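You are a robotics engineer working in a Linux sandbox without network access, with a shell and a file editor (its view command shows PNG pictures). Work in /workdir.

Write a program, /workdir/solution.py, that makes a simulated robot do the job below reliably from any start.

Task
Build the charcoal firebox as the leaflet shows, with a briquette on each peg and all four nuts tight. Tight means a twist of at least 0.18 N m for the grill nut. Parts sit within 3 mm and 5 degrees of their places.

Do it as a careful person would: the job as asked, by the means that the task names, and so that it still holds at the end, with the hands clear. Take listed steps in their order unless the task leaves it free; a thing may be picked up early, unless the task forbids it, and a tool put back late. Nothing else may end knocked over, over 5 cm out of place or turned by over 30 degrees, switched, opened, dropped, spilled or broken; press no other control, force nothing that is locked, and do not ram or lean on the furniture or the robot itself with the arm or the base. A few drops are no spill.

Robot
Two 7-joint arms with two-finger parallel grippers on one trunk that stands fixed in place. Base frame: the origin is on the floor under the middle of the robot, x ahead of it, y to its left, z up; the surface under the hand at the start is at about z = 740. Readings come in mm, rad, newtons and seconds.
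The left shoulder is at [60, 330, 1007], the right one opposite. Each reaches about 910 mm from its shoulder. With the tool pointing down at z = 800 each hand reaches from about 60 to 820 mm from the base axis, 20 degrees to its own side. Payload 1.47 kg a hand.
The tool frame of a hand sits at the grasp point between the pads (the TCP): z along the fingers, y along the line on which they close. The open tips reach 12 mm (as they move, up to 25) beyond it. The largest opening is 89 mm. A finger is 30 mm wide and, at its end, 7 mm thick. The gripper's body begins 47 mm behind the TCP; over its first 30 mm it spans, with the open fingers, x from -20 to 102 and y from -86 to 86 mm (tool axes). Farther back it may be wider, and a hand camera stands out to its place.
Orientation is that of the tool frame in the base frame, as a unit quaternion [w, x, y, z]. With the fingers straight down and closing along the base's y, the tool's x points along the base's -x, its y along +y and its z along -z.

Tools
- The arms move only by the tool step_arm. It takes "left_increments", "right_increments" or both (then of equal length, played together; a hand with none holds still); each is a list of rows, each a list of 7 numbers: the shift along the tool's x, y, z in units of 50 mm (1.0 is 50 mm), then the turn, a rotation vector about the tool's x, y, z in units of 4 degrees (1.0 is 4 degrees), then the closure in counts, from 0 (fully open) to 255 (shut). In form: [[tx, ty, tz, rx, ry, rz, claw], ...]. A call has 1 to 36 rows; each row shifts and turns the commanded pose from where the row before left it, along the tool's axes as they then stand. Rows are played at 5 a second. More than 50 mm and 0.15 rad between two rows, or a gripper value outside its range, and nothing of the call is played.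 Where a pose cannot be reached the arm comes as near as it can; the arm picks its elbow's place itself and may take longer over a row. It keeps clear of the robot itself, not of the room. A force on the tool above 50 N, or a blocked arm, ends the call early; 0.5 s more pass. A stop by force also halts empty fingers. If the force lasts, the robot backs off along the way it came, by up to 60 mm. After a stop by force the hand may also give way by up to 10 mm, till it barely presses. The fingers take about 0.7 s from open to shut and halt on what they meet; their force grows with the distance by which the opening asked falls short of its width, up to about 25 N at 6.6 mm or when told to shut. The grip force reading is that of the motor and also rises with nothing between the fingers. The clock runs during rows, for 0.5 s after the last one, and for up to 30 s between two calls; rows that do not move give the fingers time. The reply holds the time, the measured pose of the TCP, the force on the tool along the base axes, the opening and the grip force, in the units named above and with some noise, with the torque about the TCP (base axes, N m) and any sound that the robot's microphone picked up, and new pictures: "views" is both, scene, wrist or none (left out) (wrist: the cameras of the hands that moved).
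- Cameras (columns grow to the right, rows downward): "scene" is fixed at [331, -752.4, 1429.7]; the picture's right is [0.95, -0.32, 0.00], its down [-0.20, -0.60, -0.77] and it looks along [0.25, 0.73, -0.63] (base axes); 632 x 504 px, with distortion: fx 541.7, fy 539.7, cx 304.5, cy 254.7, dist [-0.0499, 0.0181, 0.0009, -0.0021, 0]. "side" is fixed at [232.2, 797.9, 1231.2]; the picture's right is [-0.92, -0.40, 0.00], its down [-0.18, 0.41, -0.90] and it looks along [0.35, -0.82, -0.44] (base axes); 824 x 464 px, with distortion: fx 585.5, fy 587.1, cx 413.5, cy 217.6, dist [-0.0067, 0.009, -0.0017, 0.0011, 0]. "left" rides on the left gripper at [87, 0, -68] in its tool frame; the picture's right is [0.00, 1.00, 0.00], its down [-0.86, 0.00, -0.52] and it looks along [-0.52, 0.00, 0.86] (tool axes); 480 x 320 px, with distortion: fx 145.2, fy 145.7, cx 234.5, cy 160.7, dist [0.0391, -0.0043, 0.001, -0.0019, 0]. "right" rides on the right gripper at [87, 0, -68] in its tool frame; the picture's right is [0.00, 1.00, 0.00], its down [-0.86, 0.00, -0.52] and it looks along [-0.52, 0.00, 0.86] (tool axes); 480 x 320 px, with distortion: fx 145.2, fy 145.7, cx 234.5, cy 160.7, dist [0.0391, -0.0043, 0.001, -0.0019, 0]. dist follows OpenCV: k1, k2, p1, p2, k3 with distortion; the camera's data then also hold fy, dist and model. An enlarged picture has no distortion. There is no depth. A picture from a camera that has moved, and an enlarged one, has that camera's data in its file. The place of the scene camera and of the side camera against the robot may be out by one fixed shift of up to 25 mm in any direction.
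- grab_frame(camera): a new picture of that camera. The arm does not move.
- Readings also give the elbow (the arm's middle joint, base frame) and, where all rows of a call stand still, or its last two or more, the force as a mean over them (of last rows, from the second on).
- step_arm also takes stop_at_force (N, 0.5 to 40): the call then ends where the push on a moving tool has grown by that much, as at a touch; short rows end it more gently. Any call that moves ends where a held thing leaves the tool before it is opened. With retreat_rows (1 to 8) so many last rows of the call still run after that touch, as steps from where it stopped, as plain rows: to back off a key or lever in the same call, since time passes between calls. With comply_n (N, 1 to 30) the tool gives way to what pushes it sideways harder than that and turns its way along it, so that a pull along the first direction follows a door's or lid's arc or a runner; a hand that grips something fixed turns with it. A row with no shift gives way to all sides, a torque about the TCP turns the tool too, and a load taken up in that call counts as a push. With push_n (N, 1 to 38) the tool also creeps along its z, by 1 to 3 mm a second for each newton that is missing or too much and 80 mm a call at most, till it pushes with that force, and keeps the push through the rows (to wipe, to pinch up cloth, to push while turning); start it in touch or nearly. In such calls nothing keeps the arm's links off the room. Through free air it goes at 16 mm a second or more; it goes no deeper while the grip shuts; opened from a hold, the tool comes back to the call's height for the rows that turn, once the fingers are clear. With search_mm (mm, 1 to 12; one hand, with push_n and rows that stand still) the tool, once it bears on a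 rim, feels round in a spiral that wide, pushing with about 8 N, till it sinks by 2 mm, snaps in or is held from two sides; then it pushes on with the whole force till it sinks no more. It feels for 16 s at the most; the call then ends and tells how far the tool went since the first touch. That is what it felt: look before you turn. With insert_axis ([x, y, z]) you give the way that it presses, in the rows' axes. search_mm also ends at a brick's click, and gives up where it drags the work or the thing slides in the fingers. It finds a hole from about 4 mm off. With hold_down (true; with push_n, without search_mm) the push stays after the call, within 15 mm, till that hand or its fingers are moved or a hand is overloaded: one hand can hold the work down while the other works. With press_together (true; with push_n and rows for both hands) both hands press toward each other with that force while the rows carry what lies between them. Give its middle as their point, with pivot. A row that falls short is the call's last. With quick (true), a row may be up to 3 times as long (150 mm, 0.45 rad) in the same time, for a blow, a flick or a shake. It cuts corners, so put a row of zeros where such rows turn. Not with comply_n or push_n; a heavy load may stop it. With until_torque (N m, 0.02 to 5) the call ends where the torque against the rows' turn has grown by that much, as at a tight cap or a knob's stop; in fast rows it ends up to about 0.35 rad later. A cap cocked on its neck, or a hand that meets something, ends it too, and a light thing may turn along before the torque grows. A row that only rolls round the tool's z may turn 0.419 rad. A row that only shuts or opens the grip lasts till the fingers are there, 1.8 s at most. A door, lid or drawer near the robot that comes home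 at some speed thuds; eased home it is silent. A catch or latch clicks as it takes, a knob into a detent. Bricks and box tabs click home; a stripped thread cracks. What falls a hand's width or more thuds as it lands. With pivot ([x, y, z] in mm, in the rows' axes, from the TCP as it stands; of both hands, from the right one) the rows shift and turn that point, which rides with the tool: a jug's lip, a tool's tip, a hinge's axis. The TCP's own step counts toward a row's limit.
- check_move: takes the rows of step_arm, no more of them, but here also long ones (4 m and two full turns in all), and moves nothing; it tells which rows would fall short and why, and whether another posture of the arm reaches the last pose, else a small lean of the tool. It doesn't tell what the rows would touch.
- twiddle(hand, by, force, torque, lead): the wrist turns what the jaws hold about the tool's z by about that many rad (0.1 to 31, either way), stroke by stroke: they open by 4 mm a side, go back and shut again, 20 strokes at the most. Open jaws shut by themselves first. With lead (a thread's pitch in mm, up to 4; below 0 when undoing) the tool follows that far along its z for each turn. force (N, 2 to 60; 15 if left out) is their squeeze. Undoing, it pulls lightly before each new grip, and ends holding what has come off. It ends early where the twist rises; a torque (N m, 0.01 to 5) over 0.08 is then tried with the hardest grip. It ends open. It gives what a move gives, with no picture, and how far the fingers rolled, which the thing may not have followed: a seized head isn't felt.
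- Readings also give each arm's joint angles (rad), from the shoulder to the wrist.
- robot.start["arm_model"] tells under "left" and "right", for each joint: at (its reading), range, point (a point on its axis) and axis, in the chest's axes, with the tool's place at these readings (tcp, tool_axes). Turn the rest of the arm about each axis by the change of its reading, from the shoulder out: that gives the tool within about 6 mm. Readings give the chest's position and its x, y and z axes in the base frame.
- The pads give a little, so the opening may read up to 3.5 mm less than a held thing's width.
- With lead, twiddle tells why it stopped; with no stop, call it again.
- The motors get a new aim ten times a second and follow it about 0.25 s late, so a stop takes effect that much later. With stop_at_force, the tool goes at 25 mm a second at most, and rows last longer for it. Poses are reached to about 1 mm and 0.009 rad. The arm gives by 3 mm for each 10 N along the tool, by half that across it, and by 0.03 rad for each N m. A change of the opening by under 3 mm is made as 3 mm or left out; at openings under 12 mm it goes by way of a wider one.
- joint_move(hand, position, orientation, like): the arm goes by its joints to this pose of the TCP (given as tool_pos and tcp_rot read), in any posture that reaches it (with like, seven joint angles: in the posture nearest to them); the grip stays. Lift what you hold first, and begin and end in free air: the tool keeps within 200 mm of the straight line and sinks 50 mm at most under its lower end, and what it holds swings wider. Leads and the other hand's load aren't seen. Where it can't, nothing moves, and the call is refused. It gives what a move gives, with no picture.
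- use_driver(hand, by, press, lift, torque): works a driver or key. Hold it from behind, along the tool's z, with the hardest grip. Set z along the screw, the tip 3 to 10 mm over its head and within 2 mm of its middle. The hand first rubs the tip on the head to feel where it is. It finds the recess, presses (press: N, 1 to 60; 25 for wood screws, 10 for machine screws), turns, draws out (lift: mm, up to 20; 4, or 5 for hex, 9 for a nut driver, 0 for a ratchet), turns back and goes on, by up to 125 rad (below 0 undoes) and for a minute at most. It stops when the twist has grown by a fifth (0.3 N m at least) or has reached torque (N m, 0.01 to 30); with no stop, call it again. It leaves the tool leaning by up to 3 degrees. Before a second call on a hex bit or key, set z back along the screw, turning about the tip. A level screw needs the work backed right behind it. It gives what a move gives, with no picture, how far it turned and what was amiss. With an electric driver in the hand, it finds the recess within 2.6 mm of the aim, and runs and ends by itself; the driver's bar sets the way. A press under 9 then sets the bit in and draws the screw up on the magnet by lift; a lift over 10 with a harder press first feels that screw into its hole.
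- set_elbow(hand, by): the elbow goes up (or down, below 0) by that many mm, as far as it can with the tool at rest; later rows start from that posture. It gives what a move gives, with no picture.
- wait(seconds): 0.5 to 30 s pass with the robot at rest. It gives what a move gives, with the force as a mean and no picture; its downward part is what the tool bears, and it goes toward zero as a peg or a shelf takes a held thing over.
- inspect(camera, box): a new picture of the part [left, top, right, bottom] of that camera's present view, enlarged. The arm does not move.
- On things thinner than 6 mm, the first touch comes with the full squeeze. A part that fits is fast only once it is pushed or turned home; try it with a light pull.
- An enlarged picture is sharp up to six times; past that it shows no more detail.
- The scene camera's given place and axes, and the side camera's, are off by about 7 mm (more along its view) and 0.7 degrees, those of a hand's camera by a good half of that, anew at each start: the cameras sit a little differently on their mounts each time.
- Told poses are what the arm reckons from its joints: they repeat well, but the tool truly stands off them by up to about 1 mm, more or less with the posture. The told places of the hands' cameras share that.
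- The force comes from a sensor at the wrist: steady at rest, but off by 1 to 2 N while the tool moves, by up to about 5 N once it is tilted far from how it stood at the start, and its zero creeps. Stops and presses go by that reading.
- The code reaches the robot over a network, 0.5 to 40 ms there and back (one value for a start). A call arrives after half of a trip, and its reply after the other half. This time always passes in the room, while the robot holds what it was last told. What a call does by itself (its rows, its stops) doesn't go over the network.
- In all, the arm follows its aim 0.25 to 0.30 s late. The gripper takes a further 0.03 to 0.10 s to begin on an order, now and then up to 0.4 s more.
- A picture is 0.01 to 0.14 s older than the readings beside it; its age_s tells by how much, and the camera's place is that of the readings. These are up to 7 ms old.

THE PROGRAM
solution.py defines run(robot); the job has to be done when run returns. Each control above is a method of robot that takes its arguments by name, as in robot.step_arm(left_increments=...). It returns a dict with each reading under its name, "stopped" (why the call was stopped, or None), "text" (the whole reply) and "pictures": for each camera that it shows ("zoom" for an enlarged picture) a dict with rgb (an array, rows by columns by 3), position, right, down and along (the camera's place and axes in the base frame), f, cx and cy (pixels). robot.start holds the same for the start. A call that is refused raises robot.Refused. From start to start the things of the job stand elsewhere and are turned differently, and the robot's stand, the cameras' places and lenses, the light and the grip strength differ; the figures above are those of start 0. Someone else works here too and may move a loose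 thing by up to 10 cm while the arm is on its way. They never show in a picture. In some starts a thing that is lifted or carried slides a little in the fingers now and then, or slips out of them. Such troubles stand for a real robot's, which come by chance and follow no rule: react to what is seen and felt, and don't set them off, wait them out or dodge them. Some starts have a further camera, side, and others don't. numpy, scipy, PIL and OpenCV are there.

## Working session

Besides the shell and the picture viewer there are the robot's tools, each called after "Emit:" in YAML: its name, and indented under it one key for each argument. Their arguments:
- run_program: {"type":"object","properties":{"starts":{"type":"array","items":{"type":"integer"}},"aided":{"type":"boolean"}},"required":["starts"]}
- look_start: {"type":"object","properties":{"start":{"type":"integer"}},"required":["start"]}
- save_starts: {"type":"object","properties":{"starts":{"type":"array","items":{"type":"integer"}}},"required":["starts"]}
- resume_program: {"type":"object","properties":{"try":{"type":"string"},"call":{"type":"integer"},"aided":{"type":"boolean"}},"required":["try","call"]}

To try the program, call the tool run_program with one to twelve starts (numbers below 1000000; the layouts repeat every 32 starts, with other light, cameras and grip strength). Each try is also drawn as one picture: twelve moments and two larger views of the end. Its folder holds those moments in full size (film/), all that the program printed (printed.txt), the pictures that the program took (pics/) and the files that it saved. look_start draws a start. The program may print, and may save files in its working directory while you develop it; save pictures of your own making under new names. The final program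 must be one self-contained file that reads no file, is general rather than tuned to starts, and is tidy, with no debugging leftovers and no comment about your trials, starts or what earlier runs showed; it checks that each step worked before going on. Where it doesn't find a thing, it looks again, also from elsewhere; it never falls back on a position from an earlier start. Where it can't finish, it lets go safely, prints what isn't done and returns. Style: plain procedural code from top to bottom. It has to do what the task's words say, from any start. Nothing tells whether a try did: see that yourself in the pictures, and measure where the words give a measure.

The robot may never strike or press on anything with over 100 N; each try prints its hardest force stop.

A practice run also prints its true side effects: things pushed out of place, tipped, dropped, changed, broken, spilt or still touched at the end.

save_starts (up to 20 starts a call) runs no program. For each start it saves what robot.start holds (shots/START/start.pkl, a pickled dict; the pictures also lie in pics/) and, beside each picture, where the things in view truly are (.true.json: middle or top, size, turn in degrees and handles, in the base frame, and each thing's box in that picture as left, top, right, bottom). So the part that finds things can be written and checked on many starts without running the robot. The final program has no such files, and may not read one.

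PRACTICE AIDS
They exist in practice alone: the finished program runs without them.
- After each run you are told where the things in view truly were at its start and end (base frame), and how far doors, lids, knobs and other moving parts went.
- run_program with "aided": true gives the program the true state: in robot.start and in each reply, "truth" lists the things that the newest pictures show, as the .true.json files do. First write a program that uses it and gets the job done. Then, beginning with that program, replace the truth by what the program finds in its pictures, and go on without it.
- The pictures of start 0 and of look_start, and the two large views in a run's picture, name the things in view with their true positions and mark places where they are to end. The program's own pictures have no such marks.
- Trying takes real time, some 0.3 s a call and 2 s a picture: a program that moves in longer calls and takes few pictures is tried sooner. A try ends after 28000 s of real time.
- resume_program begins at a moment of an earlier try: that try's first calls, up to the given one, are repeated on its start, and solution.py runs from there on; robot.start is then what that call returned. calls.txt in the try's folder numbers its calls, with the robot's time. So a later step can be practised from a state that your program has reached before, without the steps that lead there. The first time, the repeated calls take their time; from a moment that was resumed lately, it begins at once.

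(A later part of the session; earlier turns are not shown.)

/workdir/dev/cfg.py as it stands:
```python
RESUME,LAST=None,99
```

```bash
cd /workdir && cat dev/go.sh && cat dev/build.sh && wc -l src/*.py
```

```text
#!/bin/sh
# go.sh LAST [run call] : build a logged test that stops once LAST parts are in; with run+call it resumes there
cd /workdir; f=None
if [ -n "$2" ]; then d=$(ls -d runs/$2*); f=$(printf "'%s/state_%04d.pkl'" /workdir/$d $3); fi
echo "RESUME,LAST=$f,$1" > dev/cfg.py; dev/build.sh dev/dbg.py dev/cfg.py $EXTRA
#!/bin/sh
# build.sh [extra dev files...] : src + extras -> solution.py
cd /workdir && cat src/*.py "$@" > solution.py && python -c "
s=open('solution.py').read().rstrip('\n')+'\n'; open('solution.py','w').write(s); compile(s,'solution.py','exec'); print(s.count('\n'),'lines')"
   14 src/00_head.py
   79 src/10_geometry.py
  121 src/20_shapes.py
  161 src/30_parts.py
  168 src/40_arms.py
  130 src/45_paths.py
  289 src/50_vision.py
  299 src/55_finding.py
  156 src/60_grips.py
  192 src/70_handling.py
  277 src/80_building.py
  263 src/85_survey.py
 2149 total
```

```bash
cd /workdir && dev/go.sh 99 && cat src/00_head.py src/10_geometry.py src/20_shapes.py src/30_parts.py
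```

```text
2224 lines
"""Builds the charcoal firebox in the leaflet's order. Lengths are in mm, angles in degrees.

Every part is found by fitting a model of its edges to pictures of the hand cameras, is measured
again in the fingers just before it goes in, and is looked at once more after it is let go.
"""
import contextlib
import itertools
import math

import cv2
import numpy as np
from scipy.linalg import block_diag
from scipy.spatial.transform import Rotation

# ---------------------------------------------------------------- geometry

UP = np.array([0.0, 0.0, 1.0])


def vec(*v):
    return np.array(v, float)


def unit(v):
    return v / np.linalg.norm(v, axis=-1, keepdims=True)


def turn(rotvec):
    return Rotation.from_rotvec(rotvec).as_matrix()


def rotvec(R):
    return Rotation.from_matrix(R).as_rotvec()


def rot_x(deg):
    return turn(vec(math.radians(deg), 0, 0))


def rot_y(deg):
    return turn(vec(0, math.radians(deg), 0))


def rot_z(deg):
    return turn(vec(0, 0, math.radians(deg)))


def frame(p=(0, 0, 0), R=None):
    """A pose as a 4 x 4 matrix."""
    T = np.eye(4)
    T[:3, 3] = p
    if R is not None:
        T[:3, :3] = R
    return T


def inverse(T):
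    return frame(-T[:3, :3].T @ T[:3, 3], T[:3, :3].T)


def apply(T, points):
    return np.asarray(points, float) @ T[:3, :3].T + T[:3, 3]


def shifted(T, by):
    return frame(T[:3, 3] + by, T[:3, :3])


def heading(v):
    return math.degrees(math.atan2(v[1], v[0]))


def wrap(deg, period=360.0):
    return (deg + period / 2) % period - period / 2


def angle_between(a, b):
    return math.degrees(math.atan2(np.linalg.norm(np.cross(a, b)), a @ b))


def swing(a, b):
    """The shortest rotation vector that takes direction a to direction b."""
    axis = np.cross(a, b)
    size = np.linalg.norm(axis)
    return axis / size * math.atan2(size, a @ b) if size > 1e-9 else np.zeros(3)


def gap(A, B):
    """The distance (mm) and the angle (degrees) between two poses."""
    return (np.linalg.norm(A[:3, 3] - B[:3, 3]),
            math.degrees(np.linalg.norm(rotvec(A[:3, :3].T @ B[:3, :3]))))


# ---------------------------------------------------------------- shapes
# A shape is a list of edges (ends, the normals of the two faces that meet there, and whether it
# shows only as an outline) and a list of convex solids (planes and corners) that hide edges.

def rect(x0, x1, y0, y1):
    return vec([x0, y0], [x1, y0], [x1, y1], [x0, y1])


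def square(half, x=0.0, y=0.0):
    return rect(x - half, x + half, y - half, y + half)


def polygon(radius, sides=16, x=0.0, y=0.0, phase=0.0):
    a = np.radians(phase + np.arange(sides) * 360 / sides)
    return np.c_[x + radius * np.cos(a), y + radius * np.sin(a)]


def loop(outline, z, normal=UP):
    """A closed line on a flat face, such as the mouth of a hole."""
    points = np.c_[outline, np.full(len(outline), z)]
    return [(a, b, normal, normal, False) for a, b in zip(points, np.roll(points, -1, 0))], []


def stroke(a, b, normal):
    """A straight line on a flat face."""
    return [(vec(*a), vec(*b), vec(*normal), vec(*normal), False)], []


def prism(outline, z0, z1, edges="tsb", solid=True):
    """An upright convex prism; edges names those to look for: top, sides, bottom."""
    n = len(outline)
    low, high = np.c_[outline, np.full(n, z0)], np.c_[outline, np.full(n, z1)]
    out = unit(np.cross(np.roll(low, -1, 0) - low, UP))
    lines = []
    for i in range(n):
        if "t" in edges:
            lines.append((high[i], high[(i + 1) % n], UP, out[i], False))
        if "b" in edges:
            lines.append((low[i], low[(i + 1) % n], -UP, out[i], False))
        if "s" in edges:
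            lines.append((low[i], high[i], out[i - 1], out[i], n > 8))
    planes = np.r_[np.c_[out, -np.sum(out * low, 1)], [[0, 0, 1, -z1], [0, 0, -1, z0]]]
    return lines, [(planes, np.r_[low, high])] if solid else []


def placed(shape, T):
    R = T[:3, :3]
    lines = [(apply(T, a), apply(T, b), R @ m, R @ n, smooth) for a, b, m, n, smooth in shape[0]]
    return lines, placed_solids(shape[1], T)


def placed_solids(solids, T):
    back = inverse(T)
    return [(planes @ back, apply(T, corners)) for planes, corners in solids]


def plate(outline, y0, y1, edges="tsb"):
    """A prism whose outline lies in the x-z plane."""
    return placed(prism(outline, -y1, -y0, edges), frame(R=rot_x(90)))


def joined(*shapes):
    return [e for s in shapes for e in s[0]], [b for s in shapes for b in s[1]]


def fourfold(*shapes):
    return joined(*[placed(joined(*shapes), frame(R=rot_z(a))) for a in (0, 90, 180, 270)])


def twofold(*shapes):
    return joined(*shapes, placed(joined(*shapes), frame(R=rot_z(180))))


def edge_points(lines, spacing):
    """One row for each point along the edges: place, direction, both normals, outline only."""
    rows = []
    for a, b, m, n, smooth in lines:
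        count = max(1, round(np.linalg.norm(b - a) / spacing))
        rows += [np.r_[a + (b - a) * (i + 0.5) / count, unit(b - a), m, n, smooth] for i in range(count)]
    return np.array(rows).reshape(-1, 13)


def stacked(solids):
    """All planes of the solids in one array, and where those of each solid begin."""
    return (np.concatenate([planes for planes, _ in solids]),
            np.cumsum([0] + [len(planes) for planes, _ in solids[:-1]]))


def corners_of(solids):
    return np.concatenate([corners for _, corners in solids])


def cloud_of(solids, spacing):
    """Points along all edges of the solids."""
    points = []
    for _, corners in solids:
        low, high = np.split(corners, 2)
        for a, b in zip(np.r_[low, high, low], np.r_[np.roll(low, 1, 0), np.roll(high, 1, 0), high]):
            points.append(np.linspace(a, b, math.ceil(np.linalg.norm(b - a) / spacing), endpoint=False))
    return np.concatenate(points)


def distances(points, solids):
    """How far each point lies outside the nearest solid (below 0: inside)."""
    planes, starts = stacked(solids)
    return np.maximum.reduceat(points @ planes[:, :3].T + planes[:, 3], starts, 1).min(1)


def hidden(points, eye, solids):
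    """Which points lie behind one of the solids, seen from the eye."""
    if not solids or not len(points):
        return np.zeros(len(points), bool)
    planes, starts = stacked(solids)
    start = points @ planes[:, :3].T + planes[:, 3] + 0.15
    slope = planes[:, :3] @ eye + planes[:, 3] + 0.15 - start
    cross = -start / np.where(np.abs(slope) < 1e-9, 1e-9, slope)
    enter = np.maximum.reduceat(np.where(slope < -1e-9, cross, 0), starts, 1).clip(0)
    leave = np.minimum.reduceat(np.where(slope < -1e-9, 1, cross), starts, 1).clip(None, 1)
    return (enter < leave).any(1)


# ---------------------------------------------------------------- the parts
# Each part's own frame has z up as it is built in, its origin under its middle, its front to -y.

TABLE = 740.0
HALF_TURN = [frame(R=rot_z(a)) for a in (0, 180)]
QUARTER_TURNS = [frame(R=rot_z(a)) for a in (0, 90, 180, 270)]
SIXTH_TURNS = [frame(R=rot_z(a)) @ over for over in (frame(), frame((0, 0, 40), rot_y(180)))
               for a in range(0, 360, 60)]
ANY_TURN = [frame(R=rot_z(a)) for a in range(0, 360, 15)]


def kind(*shapes, colour=None, alike=(frame(),), spacing=2.0):
    lines, solids = joined(*shapes)
    corners = corners_of(solids)
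    middle = (corners.min(0) + corners.max(0)) / 2
    return {"edges": edge_points(lines, spacing), "solids": solids, "corners": corners, "middle": middle,
            "cloud": cloud_of(solids, 2 * spacing), "shape": (lines, solids),
            "radius": np.linalg.norm(corners - middle, axis=1).max(), "colour": colour, "alike": alike}


def chamfered(half, height, cut):
    return vec([cut - half, 0], [half - cut, 0], [half, cut], [half, height], [-half, height], [-half, cut])


def round_bar(y):
    return placed(prism(polygon(2.6, 12), -57, 57, "s"), frame((0, y, 2.5), rot_y(90)))


def vent(x, z):
    return placed(joined(loop(polygon(4.2, 12, x, z), 1), loop(polygon(4.2, 12, x, z), -1, -UP)),
                  frame(R=rot_x(90)))


def rail(side):
    return joined(prism(rect(*sorted((27.8 * side, 36 * side)), -6, -4), 2, 48, "ts"),
                  prism(rect(*sorted((32.7 * side, 36 * side)), -4, -1), 2, 48, "t"))


def pegs(half, edges):
    """The two pairs of pegs that keep a plate upright."""
    return twofold(*[prism(rect(x - 3.5, x + 3.5, 1.45, 8.95), 0, 16, edges) for x in (-half, half)])


SHEET = plate(chamfered(55.5, 88, 1.5), -1, 1)
POST_SLOTS = [frame((105, y, 10)) for y in (-55, 7, 69, 131)]
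PANEL_SLOTS = [frame((-45, y, 8)) for y in (-10, 38, 86, 134)]
SLOTS = {"post": ("rack", POST_SLOTS), "front panel": ("rack", PANEL_SLOTS[:1]),
         "side panel": ("rack", PANEL_SLOTS[1:]), "slide": ("slide's stand", HALF_TURN)}
KINDS = {
    "hearth": kind(prism(square(75), 17.5, 26), prism(square(75), 0, 17.5, ""),
                   loop(square(49.6), 26), loop(square(49.6), 30), loop(square(47.3), 30),
                   fourfold(prism(rect(47.3, 49.6, -49.6, 49.6), 26, 30, ""), loop(square(7, 60, 60), 26)),
                   colour="dark", alike=QUARTER_TURNS, spacing=3.0),
    "ash pan": kind(prism(square(45), 0, 16, solid=False), loop(square(43), 16), loop(square(43), 2),
                    prism(square(45), 0, 2, ""), fourfold(prism(rect(43, 45, -45, 45), 0, 16, "")),
                    colour="light", alike=QUARTER_TURNS, spacing=3.0),
    "grate": kind(prism(square(45), 7, 11), loop(polygon(4.8, 12), 11),
                  fourfold(prism(polygon(4, 10, 25, 25), 11, 37, "s"), prism(square(3, 39, 39), 0, 7, ""),
                           loop(polygon(3.8, 10, 16, 0), 11), loop(polygon(3.8, 10, 30, 0), 11)),
                  colour="dark", alike=QUARTER_TURNS, spacing=2.5),
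    "briquette": kind(prism(polygon(19, 6, phase=90), 0, 40), loop(polygon(5.7, 6, phase=90), 40),
                      loop(polygon(5.7, 6, phase=90), 0, -UP), colour="dark", alike=SIXTH_TURNS),
    "post": kind(prism(square(9), 14, 104, "sb"), prism(square(5), 0, 14, "sb"),
                 prism(polygon(3, 10), 104, 120, "s"), loop(polygon(2, 8), 120),
                 fourfold(loop(rect(3.35, 9, 3.35, 9), 104), stroke((9, 1.5, 14), (9, 1.5, 100), (1, 0, 0)),
                          stroke((9, -1.5, 14), (9, -1.5, 100), (1, 0, 0))),
                 colour="steel", alike=QUARTER_TURNS, spacing=2.5),
    "side panel": kind(SHEET, colour="light", alike=HALF_TURN, spacing=2.5),
    "front panel": kind(SHEET, rail(-1), rail(1), prism(rect(-36, 36, -6, -1), 2, 6),
                        *[vent(x, z) for x in (-18, -6, 6, 18) for z in (18, 30)], colour="red", spacing=2.5),
    "slide": kind(plate(chamfered(32, 50, 2), -1, 1), prism(rect(-7, 7, -17, -1), 36, 50), colour="yellow"),
    "grill": kind(fourfold(prism(polygon(11.2, 16, 60, 60), 0, 4.4, "tb"), loop(polygon(5, 12, 60, 60), 4.4),
                           prism(rect(57.1, 62.9, -49, 49), 0, 4.4, "tb")),
                  *[round_bar(y) for y in (-38, -19, 0, 19, 38)], colour="light", alike=HALF_TURN, spacing=4.0),
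    "nut": kind(prism(polygon(12.8, 24), 4, 14), prism(polygon(8.1, 12), 0, 4, "sb"), loop(polygon(3.6, 12), 14),
                loop(polygon(4.2, 12), 0, -UP), colour="steel", alike=ANY_TURN, spacing=1.7),
    "rack": kind(prism(rect(-135, 135, -150, 150), 0, 8, "t"),
                 *[placed(prism(square(14), -2, 14, "t"), slot) for slot in POST_SLOTS],
                 *[placed(pegs(51, "t"), slot) for slot in PANEL_SLOTS], spacing=4.0),
    "slide's stand": kind(pegs(27.5, "tsb"), spacing=1.8),
    "board": kind(prism(rect(-145, 145, -150, 150), 0, 8, "t"),
                  *[prism(rect(x - 5, x + 5, -20, 140), 8, 20, "t") for x in (-88, -22)], spacing=4.0),
}

MOVABLE = ("ash pan", "grate", "briquette", "slide", "nut")   # the parts that may lie anywhere
THREAD = 6.0   # how far a nut that is set on its stud has to be screwed down
CORNERS = [(60, 60), (-60, 60), (60, -60), (-60, -60)]
STEPS = ([("ash pan", frame((0, 0, 26))), ("grate", frame((0, 0, 35)))]
         + [("briquette", frame((x * 25 / 60, y * 25 / 60, 46))) for x, y in CORNERS]
         + [("post", frame((x, y, 12))) for x, y in CORNERS]
         + [("side panel", frame(R=rot_z(a)) @ frame((0, -60, 26))) for a in (180, 90, 270)]
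         + [("front panel", frame((0, -60, 26))), ("slide", frame((0, -62.5, 32))), ("grill", frame((0, 0, 116)))]
         + [("nut", frame((x, y, 120.4 + THREAD))) for x, y in CORNERS])

THINGS = []    # all that is known to stand on the table


def thing(name, pose):
    return {"name": name, "pose": pose, **KINDS[name]}


def centre(part):
    return apply(part["pose"], part["middle"])


def corners(part):
    return apply(part["pose"], part["corners"])


def named(name):
    return [part for part in THINGS if part["name"] == name]


def hearth():
    return named("hearth")[0]


def built():
    return [part for part in THINGS if "place" in part]


def loose(*names):
    return [part for part in THINGS if part["name"] in names and "place" not in part]


def forget(part):
    THINGS[:] = without(THINGS, part)


def solids_of(parts):
    return [solid for part in parts for solid in placed_solids(part["solids"], part["pose"])]


def without(parts, *left_out):
    return [part for part in parts if not any(part is other for other in left_out)]


def nearest_alike(part, pose):
    """Of the poses in which the part looks as it does at this pose, the one nearest to its own."""
    return min((pose @ S for S in part["alike"]), key=lambda T: gap(T, part["pose"])[1])


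def misfit(part, pose):
    """How far (mm, degrees) the part is from sitting at this pose."""
    middle = frame(part["middle"])
    return gap(part["pose"] @ middle, nearest_alike(part, pose) @ middle)


def firebox(left_out=()):
    """The hearth and what is built on it, as one thing."""
    parts = without(built(), *left_out)
    shapes = [hearth()["shape"]] + [placed(part["shape"], part["sits"]) for part in parts]
    return {"name": "firebox", "pose": hearth()["pose"], "members": [hearth()] + parts, **kind(*shapes, spacing=3.0)}


def follow_hearth():
    """What is built goes where the hearth goes."""
    for part in built():
        part["pose"] = hearth()["pose"] @ part["sits"]
```

Emit:
run_program:
  starts: [112,113,114,115,116,117,118,119]

```text
start 112: the program ran to its end; ended at 902 s after 603 calls; force stops 0; side effects: none; picture: runs/035_start112/film.png
truly, at the start (base frame, mm): cast iron hearth middle [662.0, -60.0, 755.0], turned -92.0 degrees; corner post middle [580.0, 105.0, 810.0], turned -90.0 degrees; corner post middle [642.0, 105.0, 810.0], turned -90.0 degrees; corner post middle [704.0, 105.0, 810.0], turned -90.0 degrees; corner post middle [766.0, 105.0, 810.0], turned -90.0 degrees; side panel middle [672.0, 255.0, 792.0], turned -90.0 degrees; side panel middle [720.0, 255.0, 792.0], turned -90.0 degrees; side panel middle [768.0, 255.0, 792.0], turned -90.0 degrees; front panel middle [621.0, 255.0, 792.0], turned -90.0 degrees; draft slide middle [352.0, 262.0, 744.0], turned -132.0 degrees; ash pan middle [534.0, -227.0, 756.0], turned -86.0 degrees; fire grate middle [543.0, -348.0, 766.0], turned -86.0 degrees; hex briquette middle [637.0, -372.0, 768.0], turned 57.0 degrees; hex briquette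 middle [629.0, -436.0, 768.0], turned 1.0 degrees; hex briquette middle [777.0, -439.0, 768.0], turned 83.0 degrees; hex briquette middle [477.0, -457.0, 760.0], turned -117.0 degrees
truly, at the end (base frame, mm): cast iron hearth middle [533.0, -59.0, 755.0], turned -93.0 degrees; corner post middle [589.0, -122.0, 812.0], turned -93.0 degrees; corner post middle [597.0, -3.0, 812.0], turned -93.0 degrees; corner post middle [469.0, -115.0, 812.0], turned -94.0 degrees; corner post middle [476.0, 5.0, 812.0], turned -93.0 degrees; side panel middle [593.0, -63.0, 810.0], turned -94.0 degrees; side panel middle [668.0, 186.0, 766.0], turned -94.0 degrees; side panel middle [529.0, -119.0, 810.0], turned -4.0 degrees; front panel middle [621.0, 255.0, 792.0], turned -90.0 degrees; draft slide middle [352.0, 262.0, 744.0], turned -132.0 degrees; ash pan middle [533.0, -58.0, 774.0], turned -93.0 degrees; fire grate middle [533.0, -58.0, 793.0], turned -3.0 degrees; hex briquette middle [507.0, -81.0, 806.0], turned 87.0 degrees; hex briquette middle [560.0, -33.0, 806.0], turned 86.0 degrees; hex briquette middle [510.0, -31.0, 806.0], turned 27.0 degrees; hex briquette middle [557.0, -83.0, 806.0], turned -93.0 degrees
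Trying again, as the fingers missed the briquette.
Looking again, as the briquette is not where it was.
Looking again, as the side panel slipped out of the fingers.
Trying again, as no hand gets at the side panel.
Trying again, as no hand gets at the side panel.
Trying again, as no hand gets at the side panel.
Trying again, as no hand gets at the side panel.
Trying again, as no hand gets at the side panel.
Trying again, as no hand gets at the side panel.
Trying again, as no hand gets at the side panel.
Trying again, as no hand gets at the side panel.
Trying again, as no hand gets at the side panel.
Trying again, as no hand gets at the side panel.
Trying again, as no hand gets at the side panel.
Trying again, as no hand gets at the side panel.
Trying again, as no hand gets at the side panel.
Trying again, as no hand gets at the side panel.
Trying again, as no hand gets at the side panel.
Not done: side panel, front panel, slide, grill, nut, nut, nut, nut.

start 113: the program ran to its end; ended at 1968 s after 832 calls; force stops 0; side effects: none; picture: runs/035_start113/film.png
truly, at the start (base frame, mm): cast iron hearth middle [624.0, -46.0, 755.0], turned -79.0 degrees; corner post middle [595.0, 118.0, 810.0], turned -88.0 degrees; corner post middle [657.0, 120.0, 810.0], turned -88.0 degrees; corner post middle [719.0, 123.0, 810.0], turned -88.0 degrees; corner post middle [781.0, 125.0, 810.0], turned -88.0 degrees; side panel middle [681.0, 271.0, 792.0], turned -88.0 degrees; side panel middle [729.0, 273.0, 792.0], turned -88.0 degrees; side panel middle [777.0, 275.0, 792.0], turned -88.0 degrees; front panel middle [631.0, 270.0, 792.0], turned -88.0 degrees; draft slide middle [569.0, 287.0, 757.0], turned -151.0 degrees; ash pan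 middle [532.0, -247.0, 756.0], turned -15.0 degrees; fire grate middle [475.0, -367.0, 763.0], turned 89.0 degrees; hex briquette middle [554.0, -477.0, 760.0], turned -90.0 degrees; hex briquette middle [698.0, -456.0, 765.0], turned -5.0 degrees; hex briquette middle [764.0, -358.0, 768.0], turned 171.0 degrees; hex briquette middle [581.0, -367.0, 768.0], turned 72.0 degrees
truly, at the end (base frame, mm): cast iron hearth middle [534.0, -58.0, 755.0], turned -79.0 degrees; corner post middle [604.0, -106.0, 812.0], turned -83.0 degrees; corner post middle [582.0, 12.0, 812.0], turned -83.0 degrees; corner post middle [486.0, -128.0, 812.0], turned -172.0 degrees; corner post middle [464.0, -10.0, 812.0], turned -173.0 degrees; side panel middle [593.0, -48.0, 810.0], turned -79.0 degrees; side panel middle [545.0, -117.0, 810.0], turned 11.0 degrees; side panel middle [523.0, 1.0, 810.0], turned 11.0 degrees; front panel middle [473.0, -70.0, 810.0], turned -79.0 degrees; draft slide middle [464.0, -72.0, 797.0], turned -79.0 degrees; ash pan middle [534.0, -58.0, 774.0], turned 11.0 degrees; fire grate middle [534.0, -57.0, 793.0], turned -169.0 degrees; hex briquette middle [565.0, -77.0, 806.0], turned -79.0 degrees; hex briquette middle [516.0, -86.0, 806.0], turned 40.0 degrees; hex briquette middle [506.0, -38.0, 806.0], turned 101.0 degrees; hex briquette middle [555.0, -27.0, 806.0], turned 158.0 degrees
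Trying again, as a hand has no free way.
Trying again, as a hand has no free way.
The firebox is built and its four nuts are tight.

start 114: the program ran to its end; ended at 1873 s after 795 calls; force stops 0; side effects: none; picture: runs/035_start114/film.png
truly, at the start (base frame, mm): cast iron hearth middle [592.0, 16.0, 755.0], turned -94.0 degrees; corner post middle [580.0, 155.0, 810.0], turned -90.0 degrees; corner post middle [642.0, 155.0, 810.0], turned -90.0 degrees; corner post middle [704.0, 155.0, 810.0], turned -90.0 degrees; corner post middle [766.0, 155.0, 810.0], turned -90.0 degrees; side panel middle [672.0, 305.0, 792.0], turned -90.0 degrees; side panel middle [720.0, 305.0, 792.0], turned -90.0 degrees; side panel middle [767.0, 305.0, 792.0], turned -90.0 degrees; front panel middle [621.0, 305.0, 792.0], turned -90.0 degrees; draft slide middle [478.0, 465.0, 744.0], turned -82.0 degrees; ash pan middle [510.0, -199.0, 756.0], turned -124.0 degrees; fire grate middle [495.0, -410.0, 763.0], turned -138.0 degrees; hex briquette middle [700.0, -303.0, 768.0], turned 117.0 degrees; hex briquette middle [537.0, -297.0, 768.0], turned 119.0 degrees; hex briquette middle [802.0, -333.0, 764.0], turned -176.0 degrees; hex briquette middle [762.0, -413.0, 764.0], turned 84.0 degrees
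truly, at the end (base frame, mm): cast iron hearth middle [552.0, 19.0, 755.0], turned -93.0 degrees; corner post middle [609.0, -44.0, 812.0], turned -95.0 degrees; corner post middle [615.0, 75.0, 812.0], turned -96.0 degrees; corner post middle [489.0, -38.0, 812.0], turned -96.0 degrees; corner post middle [496.0, 82.0, 812.0], turned -97.0 degrees; side panel middle [612.0, 15.0, 810.0], turned -93.0 degrees; side panel middle [549.0, -41.0, 810.0], turned -2.0 degrees; side panel middle [556.0, 79.0, 810.0], turned -3.0 degrees; front panel middle [490.0, 22.0, 810.0], turned -93.0 degrees; draft slide middle [481.0, 23.0, 797.0], turned -93.0 degrees; ash pan middle [553.0, 19.0, 774.0], turned -93.0 degrees; fire grate middle [553.0, 20.0, 793.0], turned -93.0 degrees; hex briquette middle [579.0, 45.0, 806.0], turned 146.0 degrees; hex briquette middle [577.0, -6.0, 806.0], turned 146.0 degrees; hex briquette middle [529.0, 46.0, 806.0], turned 147.0 degrees; hex briquette middle [527.0, -3.0, 806.0], turned 147.0 degrees
The firebox is built and its four nuts are tight.

start 115: the program ran to its end; ended at 1959 s after 792 calls; force stops 0; side effects: none; picture: runs/035_start115/film.png
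truly, at the start (base frame, mm): cast iron hearth middle [573.0, 121.0, 755.0], turned 169.0 degrees; corner post middle [630.0, 255.0, 810.0], turned -90.0 degrees; corner post middle [692.0, 255.0, 810.0], turned -90.0 degrees; corner post middle [754.0, 255.0, 810.0], turned -90.0 degrees; corner post middle [816.0, 255.0, 810.0], turned -90.0 degrees; side panel middle [721.0, 405.0, 792.0], turned -90.0 degrees; side panel middle [769.0, 405.0, 792.0], turned -90.0 degrees; side panel middle [817.0, 405.0, 792.0], turned -90.0 degrees; front panel middle [671.0, 405.0, 792.0], turned -90.0 degrees; draft slide middle [537.0, 403.0, 752.0], turned -178.0 degrees; ash pan middle [572.0, -38.0, 756.0], turned -90.0 degrees; fire grate middle [539.0, -200.0, 763.0], turned 5.0 degrees; hex briquette middle [685.0, -196.0, 768.0], turned 48.0 degrees; hex briquette middle [587.0, -320.0, 760.0], turned 95.0 degrees; hex briquette middle [671.0, -329.0, 760.0], turned -75.0 degrees; hex briquette middle [852.0, -234.0, 760.0], turned -4.0 degrees
truly, at the end (base frame, mm): cast iron hearth middle [536.0, 127.0, 755.0], turned 169.0 degrees; corner post middle [583.0, 56.0, 812.0], turned -104.0 degrees; corner post middle [607.0, 174.0, 812.0], turned -104.0 degrees; corner post middle [465.0, 79.0, 812.0], turned -104.0 degrees; corner post middle [489.0, 197.0, 812.0], turned -105.0 degrees; side panel middle [595.0, 115.0, 810.0], turned 79.0 degrees; side panel middle [524.0, 68.0, 810.0], turned 169.0 degrees; side panel middle [548.0, 185.0, 810.0], turned 169.0 degrees; front panel middle [474.0, 139.0, 810.0], turned -101.0 degrees; draft slide middle [466.0, 140.0, 797.0], turned -101.0 degrees; ash pan middle [535.0, 127.0, 774.0], turned -101.0 degrees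; fire grate middle [535.0, 127.0, 793.0], turned -11.0 degrees; hex briquette middle [506.0, 106.0, 806.0], turned 20.0 degrees; hex briquette middle [554.0, 98.0, 806.0], turned 138.0 degrees; hex briquette middle [564.0, 148.0, 806.0], turned -42.0 degrees; hex briquette middle [516.0, 157.0, 806.0], turned -41.0 degrees
The firebox is built and its four nuts are tight.

start 116: the program ran to its end; ended at 2164 s after 960 calls; force stops 0; side effects: none; picture: runs/035_start116/film.png
truly, at the start (base frame, mm): cast iron hearth middle [609.0, -27.0, 755.0], turned -97.0 degrees; corner post middle [580.0, 105.0, 810.0], turned -90.0 degrees; corner post middle [642.0, 105.0, 810.0], turned -90.0 degrees; corner post middle [704.0, 105.0, 810.0], turned -90.0 degrees; corner post middle [766.0, 105.0, 810.0], turned -90.0 degrees; side panel middle [672.0, 255.0, 792.0], turned -90.0 degrees; side panel middle [720.0, 255.0, 792.0], turned -90.0 degrees; side panel middle [768.0, 255.0, 792.0], turned -90.0 degrees; front panel middle [621.0, 255.0, 792.0], turned -90.0 degrees; draft slide middle [527.0, 374.0, 747.0], turned 139.0 degrees; ash pan middle [538.0, -178.0, 756.0], turned -91.0 degrees; fire grate middle [536.0, -299.0, 766.0], turned -91.0 degrees; hex briquette middle [516.0, -476.0, 760.0], turned 148.0 degrees; hex briquette middle [752.0, -335.0, 768.0], turned 128.0 degrees; hex briquette middle [741.0, -455.0, 756.0], turned -179.0 degrees; hex briquette middle [614.0, -462.0, 760.0], turned -149.0 degrees
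truly, at the end (base frame, mm): cast iron hearth middle [559.0, -24.0, 755.0], turned -98.0 degrees; corner post middle [610.0, -91.0, 812.0], turned -101.0 degrees; corner post middle [626.0, 28.0, 812.0], turned -102.0 degrees; corner post middle [491.0, -75.0, 812.0], turned -102.0 degrees; corner post middle [508.0, 44.0, 812.0], turned -101.0 degrees; side panel middle [618.0, -32.0, 810.0], turned -97.0 degrees; side panel middle [551.0, -83.0, 810.0], turned -7.0 degrees; side panel middle [567.0, 36.0, 810.0], turned -7.0 degrees; front panel middle [497.0, -15.0, 810.0], turned -97.0 degrees; draft slide middle [489.0, -15.0, 797.0], turned -97.0 degrees; ash pan middle [559.0, -24.0, 774.0], turned -98.0 degrees; fire grate middle [559.0, -24.0, 793.0], turned -98.0 degrees; hex briquette middle [581.0, -52.0, 806.0], turned -158.0 degrees; hex briquette middle [539.0, 5.0, 806.0], turned 142.0 degrees; hex briquette middle [531.0, -46.0, 806.0], turned 142.0 degrees; hex briquette middle [588.0, -3.0, 806.0], turned -98.0 degrees
The firebox is built and its four nuts are tight.

start 117: the program ran to its end; ended at 3418 s after 1865 calls; force stops 0; side effects: fb grill is still touched; picture: runs/035_start117/film.png
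truly, at the start (base frame, mm): cast iron hearth middle [673.0, 109.0, 755.0], turned 163.0 degrees; corner post middle [641.0, 249.0, 810.0], turned -89.0 degrees; corner post middle [703.0, 250.0, 810.0], turned -89.0 degrees; corner post middle [765.0, 251.0, 810.0], turned -89.0 degrees; corner post middle [827.0, 252.0, 810.0], turned -89.0 degrees; side panel middle [730.0, 401.0, 792.0], turned -89.0 degrees; side panel middle [778.0, 401.0, 792.0], turned -89.0 degrees; side panel middle [825.0, 402.0, 792.0], turned -89.0 degrees; front panel middle [679.0, 400.0, 792.0], turned -89.0 degrees; draft slide middle [610.0, 423.0, 757.0], turned -66.0 degrees; ash pan middle [587.0, -55.0, 756.0], turned -90.0 degrees; fire grate middle [562.0, -170.0, 766.0], turned -20.0 degrees; hex briquette middle [538.0, -323.0, 760.0], turned -175.0 degrees; hex briquette middle [624.0, -273.0, 768.0], turned -148.0 degrees; hex briquette middle [721.0, -251.0, 768.0], turned 32.0 degrees; hex briquette middle [857.0, -246.0, 764.0], turned -138.0 degrees
truly, at the end (base frame, mm): cast iron hearth middle [539.0, 121.0, 755.0], turned 159.0 degrees; corner post middle [573.0, 43.0, 812.0], turned -111.0 degrees; corner post middle [616.0, 155.0, 812.0], turned -111.0 degrees; corner post middle [461.0, 87.0, 810.0], turned -22.0 degrees; corner post middle [504.0, 199.0, 812.0], turned -21.0 degrees; side panel middle [595.0, 100.0, 810.0], turned 69.0 degrees; side panel middle [517.0, 65.0, 810.0], turned 159.0 degrees; side panel middle [560.0, 177.0, 810.0], turned 159.0 degrees; front panel middle [480.0, 144.0, 810.0], turned -111.0 degrees; draft slide middle [473.0, 147.0, 797.0], turned -111.0 degrees; ash pan middle [539.0, 121.0, 774.0], turned -111.0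 degrees; fire grate middle [538.0, 121.0, 793.0], turned -22.0 degrees; hex briquette middle [553.0, 89.0, 806.0], turned -112.0 degrees; hex briquette middle [571.0, 134.0, 806.0], turned -113.0 degrees; hex briquette middle [506.0, 108.0, 806.0], turned 9.0 degrees; hex briquette middle [523.0, 152.0, 806.0], turned -52.0 degrees
Trying again, as the fingers missed the briquette.
Looking again, as the briquette is not where it was.
Trying again, as the right hand fell short of its goal.
Looking again, as the briquette is not under the hand.
Looking again, as the post slipped out of the fingers.
Looking again, as the post is not where it was.
Trying again, as a hand has no free way.
Trying again, as a hand has no free way.
Trying again, as a hand has no free way.
Trying again, as a hand has no free way.
Looking again, as the slide slipped out of the fingers.
Trying again, as a hand has no free way.
Trying again, as a hand has no free way.
Trying again, as a hand has no free way.
Trying again, as a hand has no free way.
Trying again, as a hand has no free way.
Trying again, as a hand has no free way.
Trying again, as a hand has no free way.
Trying again, as a hand has no free way.
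Trying again, as a hand has no free way.
Trying again, as a hand has no free way.
Trying again, as a hand has no free way.
Trying again, as a hand has no free way.
Trying again, as a hand has no free way.
Trying again, as a hand has no free way.
Trying again, as a hand has no free way.
Trying again, as a hand has no free way.
Trying again, as a hand has no free way.
Trying again, as a hand has no free way.
Trying again, as a hand has no free way.
Trying again, as a hand has no free way.
Trying again, as a hand has no free way.
Trying again, as a hand has no free way.
Trying again, as a hand has no free way.
Trying again, as a hand has no free way.
Trying again, as the left hand fell short of its goal.
Trying again, as the left hand fell short of its goal.
Trying again, as the left hand fell short of its goal.
Looking again, as the slide slipped out of the fingers.
Looking again, as the slide slipped out of the fingers.
Trying again, as the grill would not go in.
Looking again, as the grill is not where it was.
Looking again, as the grill is not where it was.
Looking again, as the grill is not where it was.
Trying again, as a hand was stopped on its way (stopped in row 12 (right hand): the arm was blocked (upper arm on something outside); the commanded pose is now the measured one).
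Looking again, as the grill is not where it was.
Looking again, as the grill is not where it was.
Not done: grill, nut, nut, nut, nut.

start 118: the program ran to its end; ended at 2189 s after 1000 calls; force stops 0; side effects: none; picture: runs/035_start118/film.png
truly, at the start (base frame, mm): cast iron hearth middle [710.0, 118.0, 755.0], turned -177.0 degrees; corner post middle [633.0, 267.0, 810.0], turned -91.0 degrees; corner post middle [695.0, 265.0, 810.0], turned -91.0 degrees; corner post middle [757.0, 263.0, 810.0], turned -91.0 degrees; corner post middle [819.0, 262.0, 810.0], turned -91.0 degrees; side panel middle [729.0, 414.0, 792.0], turned -91.0 degrees; side panel middle [777.0, 413.0, 792.0], turned -91.0 degrees; side panel middle [825.0, 412.0, 792.0], turned -91.0 degrees; front panel middle [678.0, 415.0, 792.0], turned -91.0 degrees; draft slide middle [454.0, 478.0, 744.0], turned 177.0 degrees; ash pan middle [549.0, -36.0, 756.0], turned -40.0 degrees; fire grate middle [601.0, -172.0, 766.0], turned -168.0 degrees; hex briquette middle [588.0, -290.0, 768.0], turned -6.0 degrees; hex briquette middle [850.0, -300.0, 764.0], turned -96.0 degrees; hex briquette middle [694.0, -245.0, 768.0], turned -2.0 degrees; hex briquette middle [713.0, -318.0, 760.0], turned 1.0 degrees
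truly, at the end (base frame, mm): cast iron hearth middle [532.0, 116.0, 755.0], turned -175.0 degrees; corner post middle [596.0, 61.0, 812.0], turned -89.0 degrees; corner post middle [587.0, 180.0, 812.0], turned -89.0 degrees; corner post middle [477.0, 51.0, 812.0], turned -89.0 degrees; corner post middle [467.0, 171.0, 812.0], turned -89.0 degrees; side panel middle [592.0, 120.0, 810.0], turned 95.0 degrees; side panel middle [537.0, 56.0, 810.0], turned -175.0 degrees; side panel middle [528.0, 175.0, 810.0], turned -175.0 degrees; front panel middle [470.0, 110.0, 810.0], turned -85.0 degrees; draft slide middle [461.0, 109.0, 797.0], turned -85.0 degrees; ash pan middle [532.0, 116.0, 774.0], turned 4.0 degrees; fire grate middle [532.0, 116.0, 793.0], turned -176.0 degrees; hex briquette middle [559.0, 93.0, 806.0], turned 34.0 degrees; hex briquette middle [507.0, 139.0, 806.0], turned -85.0 degrees; hex briquette middle [557.0, 143.0, 806.0], turned 34.0 degrees; hex briquette middle [509.0, 89.0, 806.0], turned -86.0 degrees
Looking again, as the briquette slipped out of the fingers.
Trying again, as a hand has no free way.
Looking again, as the nut slipped out of the fingers.
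The firebox is built and its four nuts are tight.

start 119: the program ran to its end; ended at 997 s after 638 calls; force stops 0; side effects: none; picture: runs/035_start119/film.png
truly, at the start (base frame, mm): cast iron hearth middle [680.0, 12.0, 755.0], turned -80.0 degrees; corner post middle [630.0, 155.0, 810.0], turned -90.0 degrees; corner post middle [692.0, 155.0, 810.0], turned -90.0 degrees; corner post middle [754.0, 155.0, 810.0], turned -90.0 degrees; corner post middle [816.0, 155.0, 810.0], turned -90.0 degrees; side panel middle [722.0, 305.0, 792.0], turned -90.0 degrees; side panel middle [770.0, 305.0, 792.0], turned -90.0 degrees; side panel middle [817.0, 305.0, 792.0], turned -90.0 degrees; front panel middle [671.0, 305.0, 792.0], turned -90.0 degrees; draft slide middle [495.0, 289.0, 744.0], turned -38.0 degrees; ash pan middle [587.0, -172.0, 756.0], turned -87.0 degrees; fire grate middle [592.0, -292.0, 766.0], turned -87.0 degrees; hex briquette middle [509.0, -392.0, 756.0], turned -88.0 degrees; hex briquette middle [624.0, -370.0, 768.0], turned 113.0 degrees; hex briquette middle [704.0, -375.0, 768.0], turned 120.0 degrees; hex briquette middle [810.0, -341.0, 768.0], turned -127.0 degrees
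truly, at the end (base frame, mm): cast iron hearth middle [553.0, -2.0, 755.0], turned -77.0 degrees; corner post middle [625.0, -47.0, 812.0], turned -168.0 degrees; corner post middle [599.0, 70.0, 812.0], turned -77.0 degrees; corner post middle [508.0, -73.0, 812.0], turned -167.0 degrees; corner post middle [481.0, 44.0, 812.0], turned -168.0 degrees; side panel middle [315.0, -214.0, 741.0], turned -167.0 degrees; side panel middle [612.0, 11.0, 810.0], turned -78.0 degrees; side panel middle [566.0, -60.0, 810.0], turned 12.0 degrees; front panel middle [673.0, 305.0, 792.0], turned -91.0 degrees; draft slide middle [484.0, 288.0, 744.0], turned -37.0 degrees; ash pan middle [554.0, -1.0, 774.0], turned -78.0 degrees; fire grate middle [553.0, -1.0, 793.0], turned -78.0 degrees; hex briquette middle [583.0, -21.0, 806.0], turned 43.0 degrees; hex briquette middle [572.0, 30.0, 806.0], turned 162.0 degrees; hex briquette middle [535.0, -31.0, 806.0], turned 162.0 degrees; hex briquette middle [524.0, 18.0, 806.0], turned -77.0 degrees
Looking again, as the briquette is not under the hand.
Trying again, as the side panel sits badly in the fingers.
Looking again, as the side panel is not where it was.
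Trying again, as no hand gets at the side panel.
Trying again, as no hand gets at the side panel.
Trying again, as no hand gets at the side panel.
Trying again, as no hand gets at the side panel.
Trying again, as no hand gets at the side panel.
Trying again, as a hand has no free way.
Trying again, as no hand gets at the side panel.
Trying again, as no hand gets at the side panel.
Trying again, as no hand gets at the side panel.
Trying again, as no hand gets at the side panel.
Trying again, as no hand gets at the side panel.
Trying again, as a hand has no free way.
Trying again, as no hand gets at the side panel.
Trying again, as no hand gets at the side panel.
Trying again, as no hand gets at the side panel.
Trying again, as no hand gets at the side panel.
Trying again, as no hand gets at the side panel.
Trying again, as a hand has no free way.
Not done: side panel, front panel, slide, grill, nut, nut, nut, nut.
```

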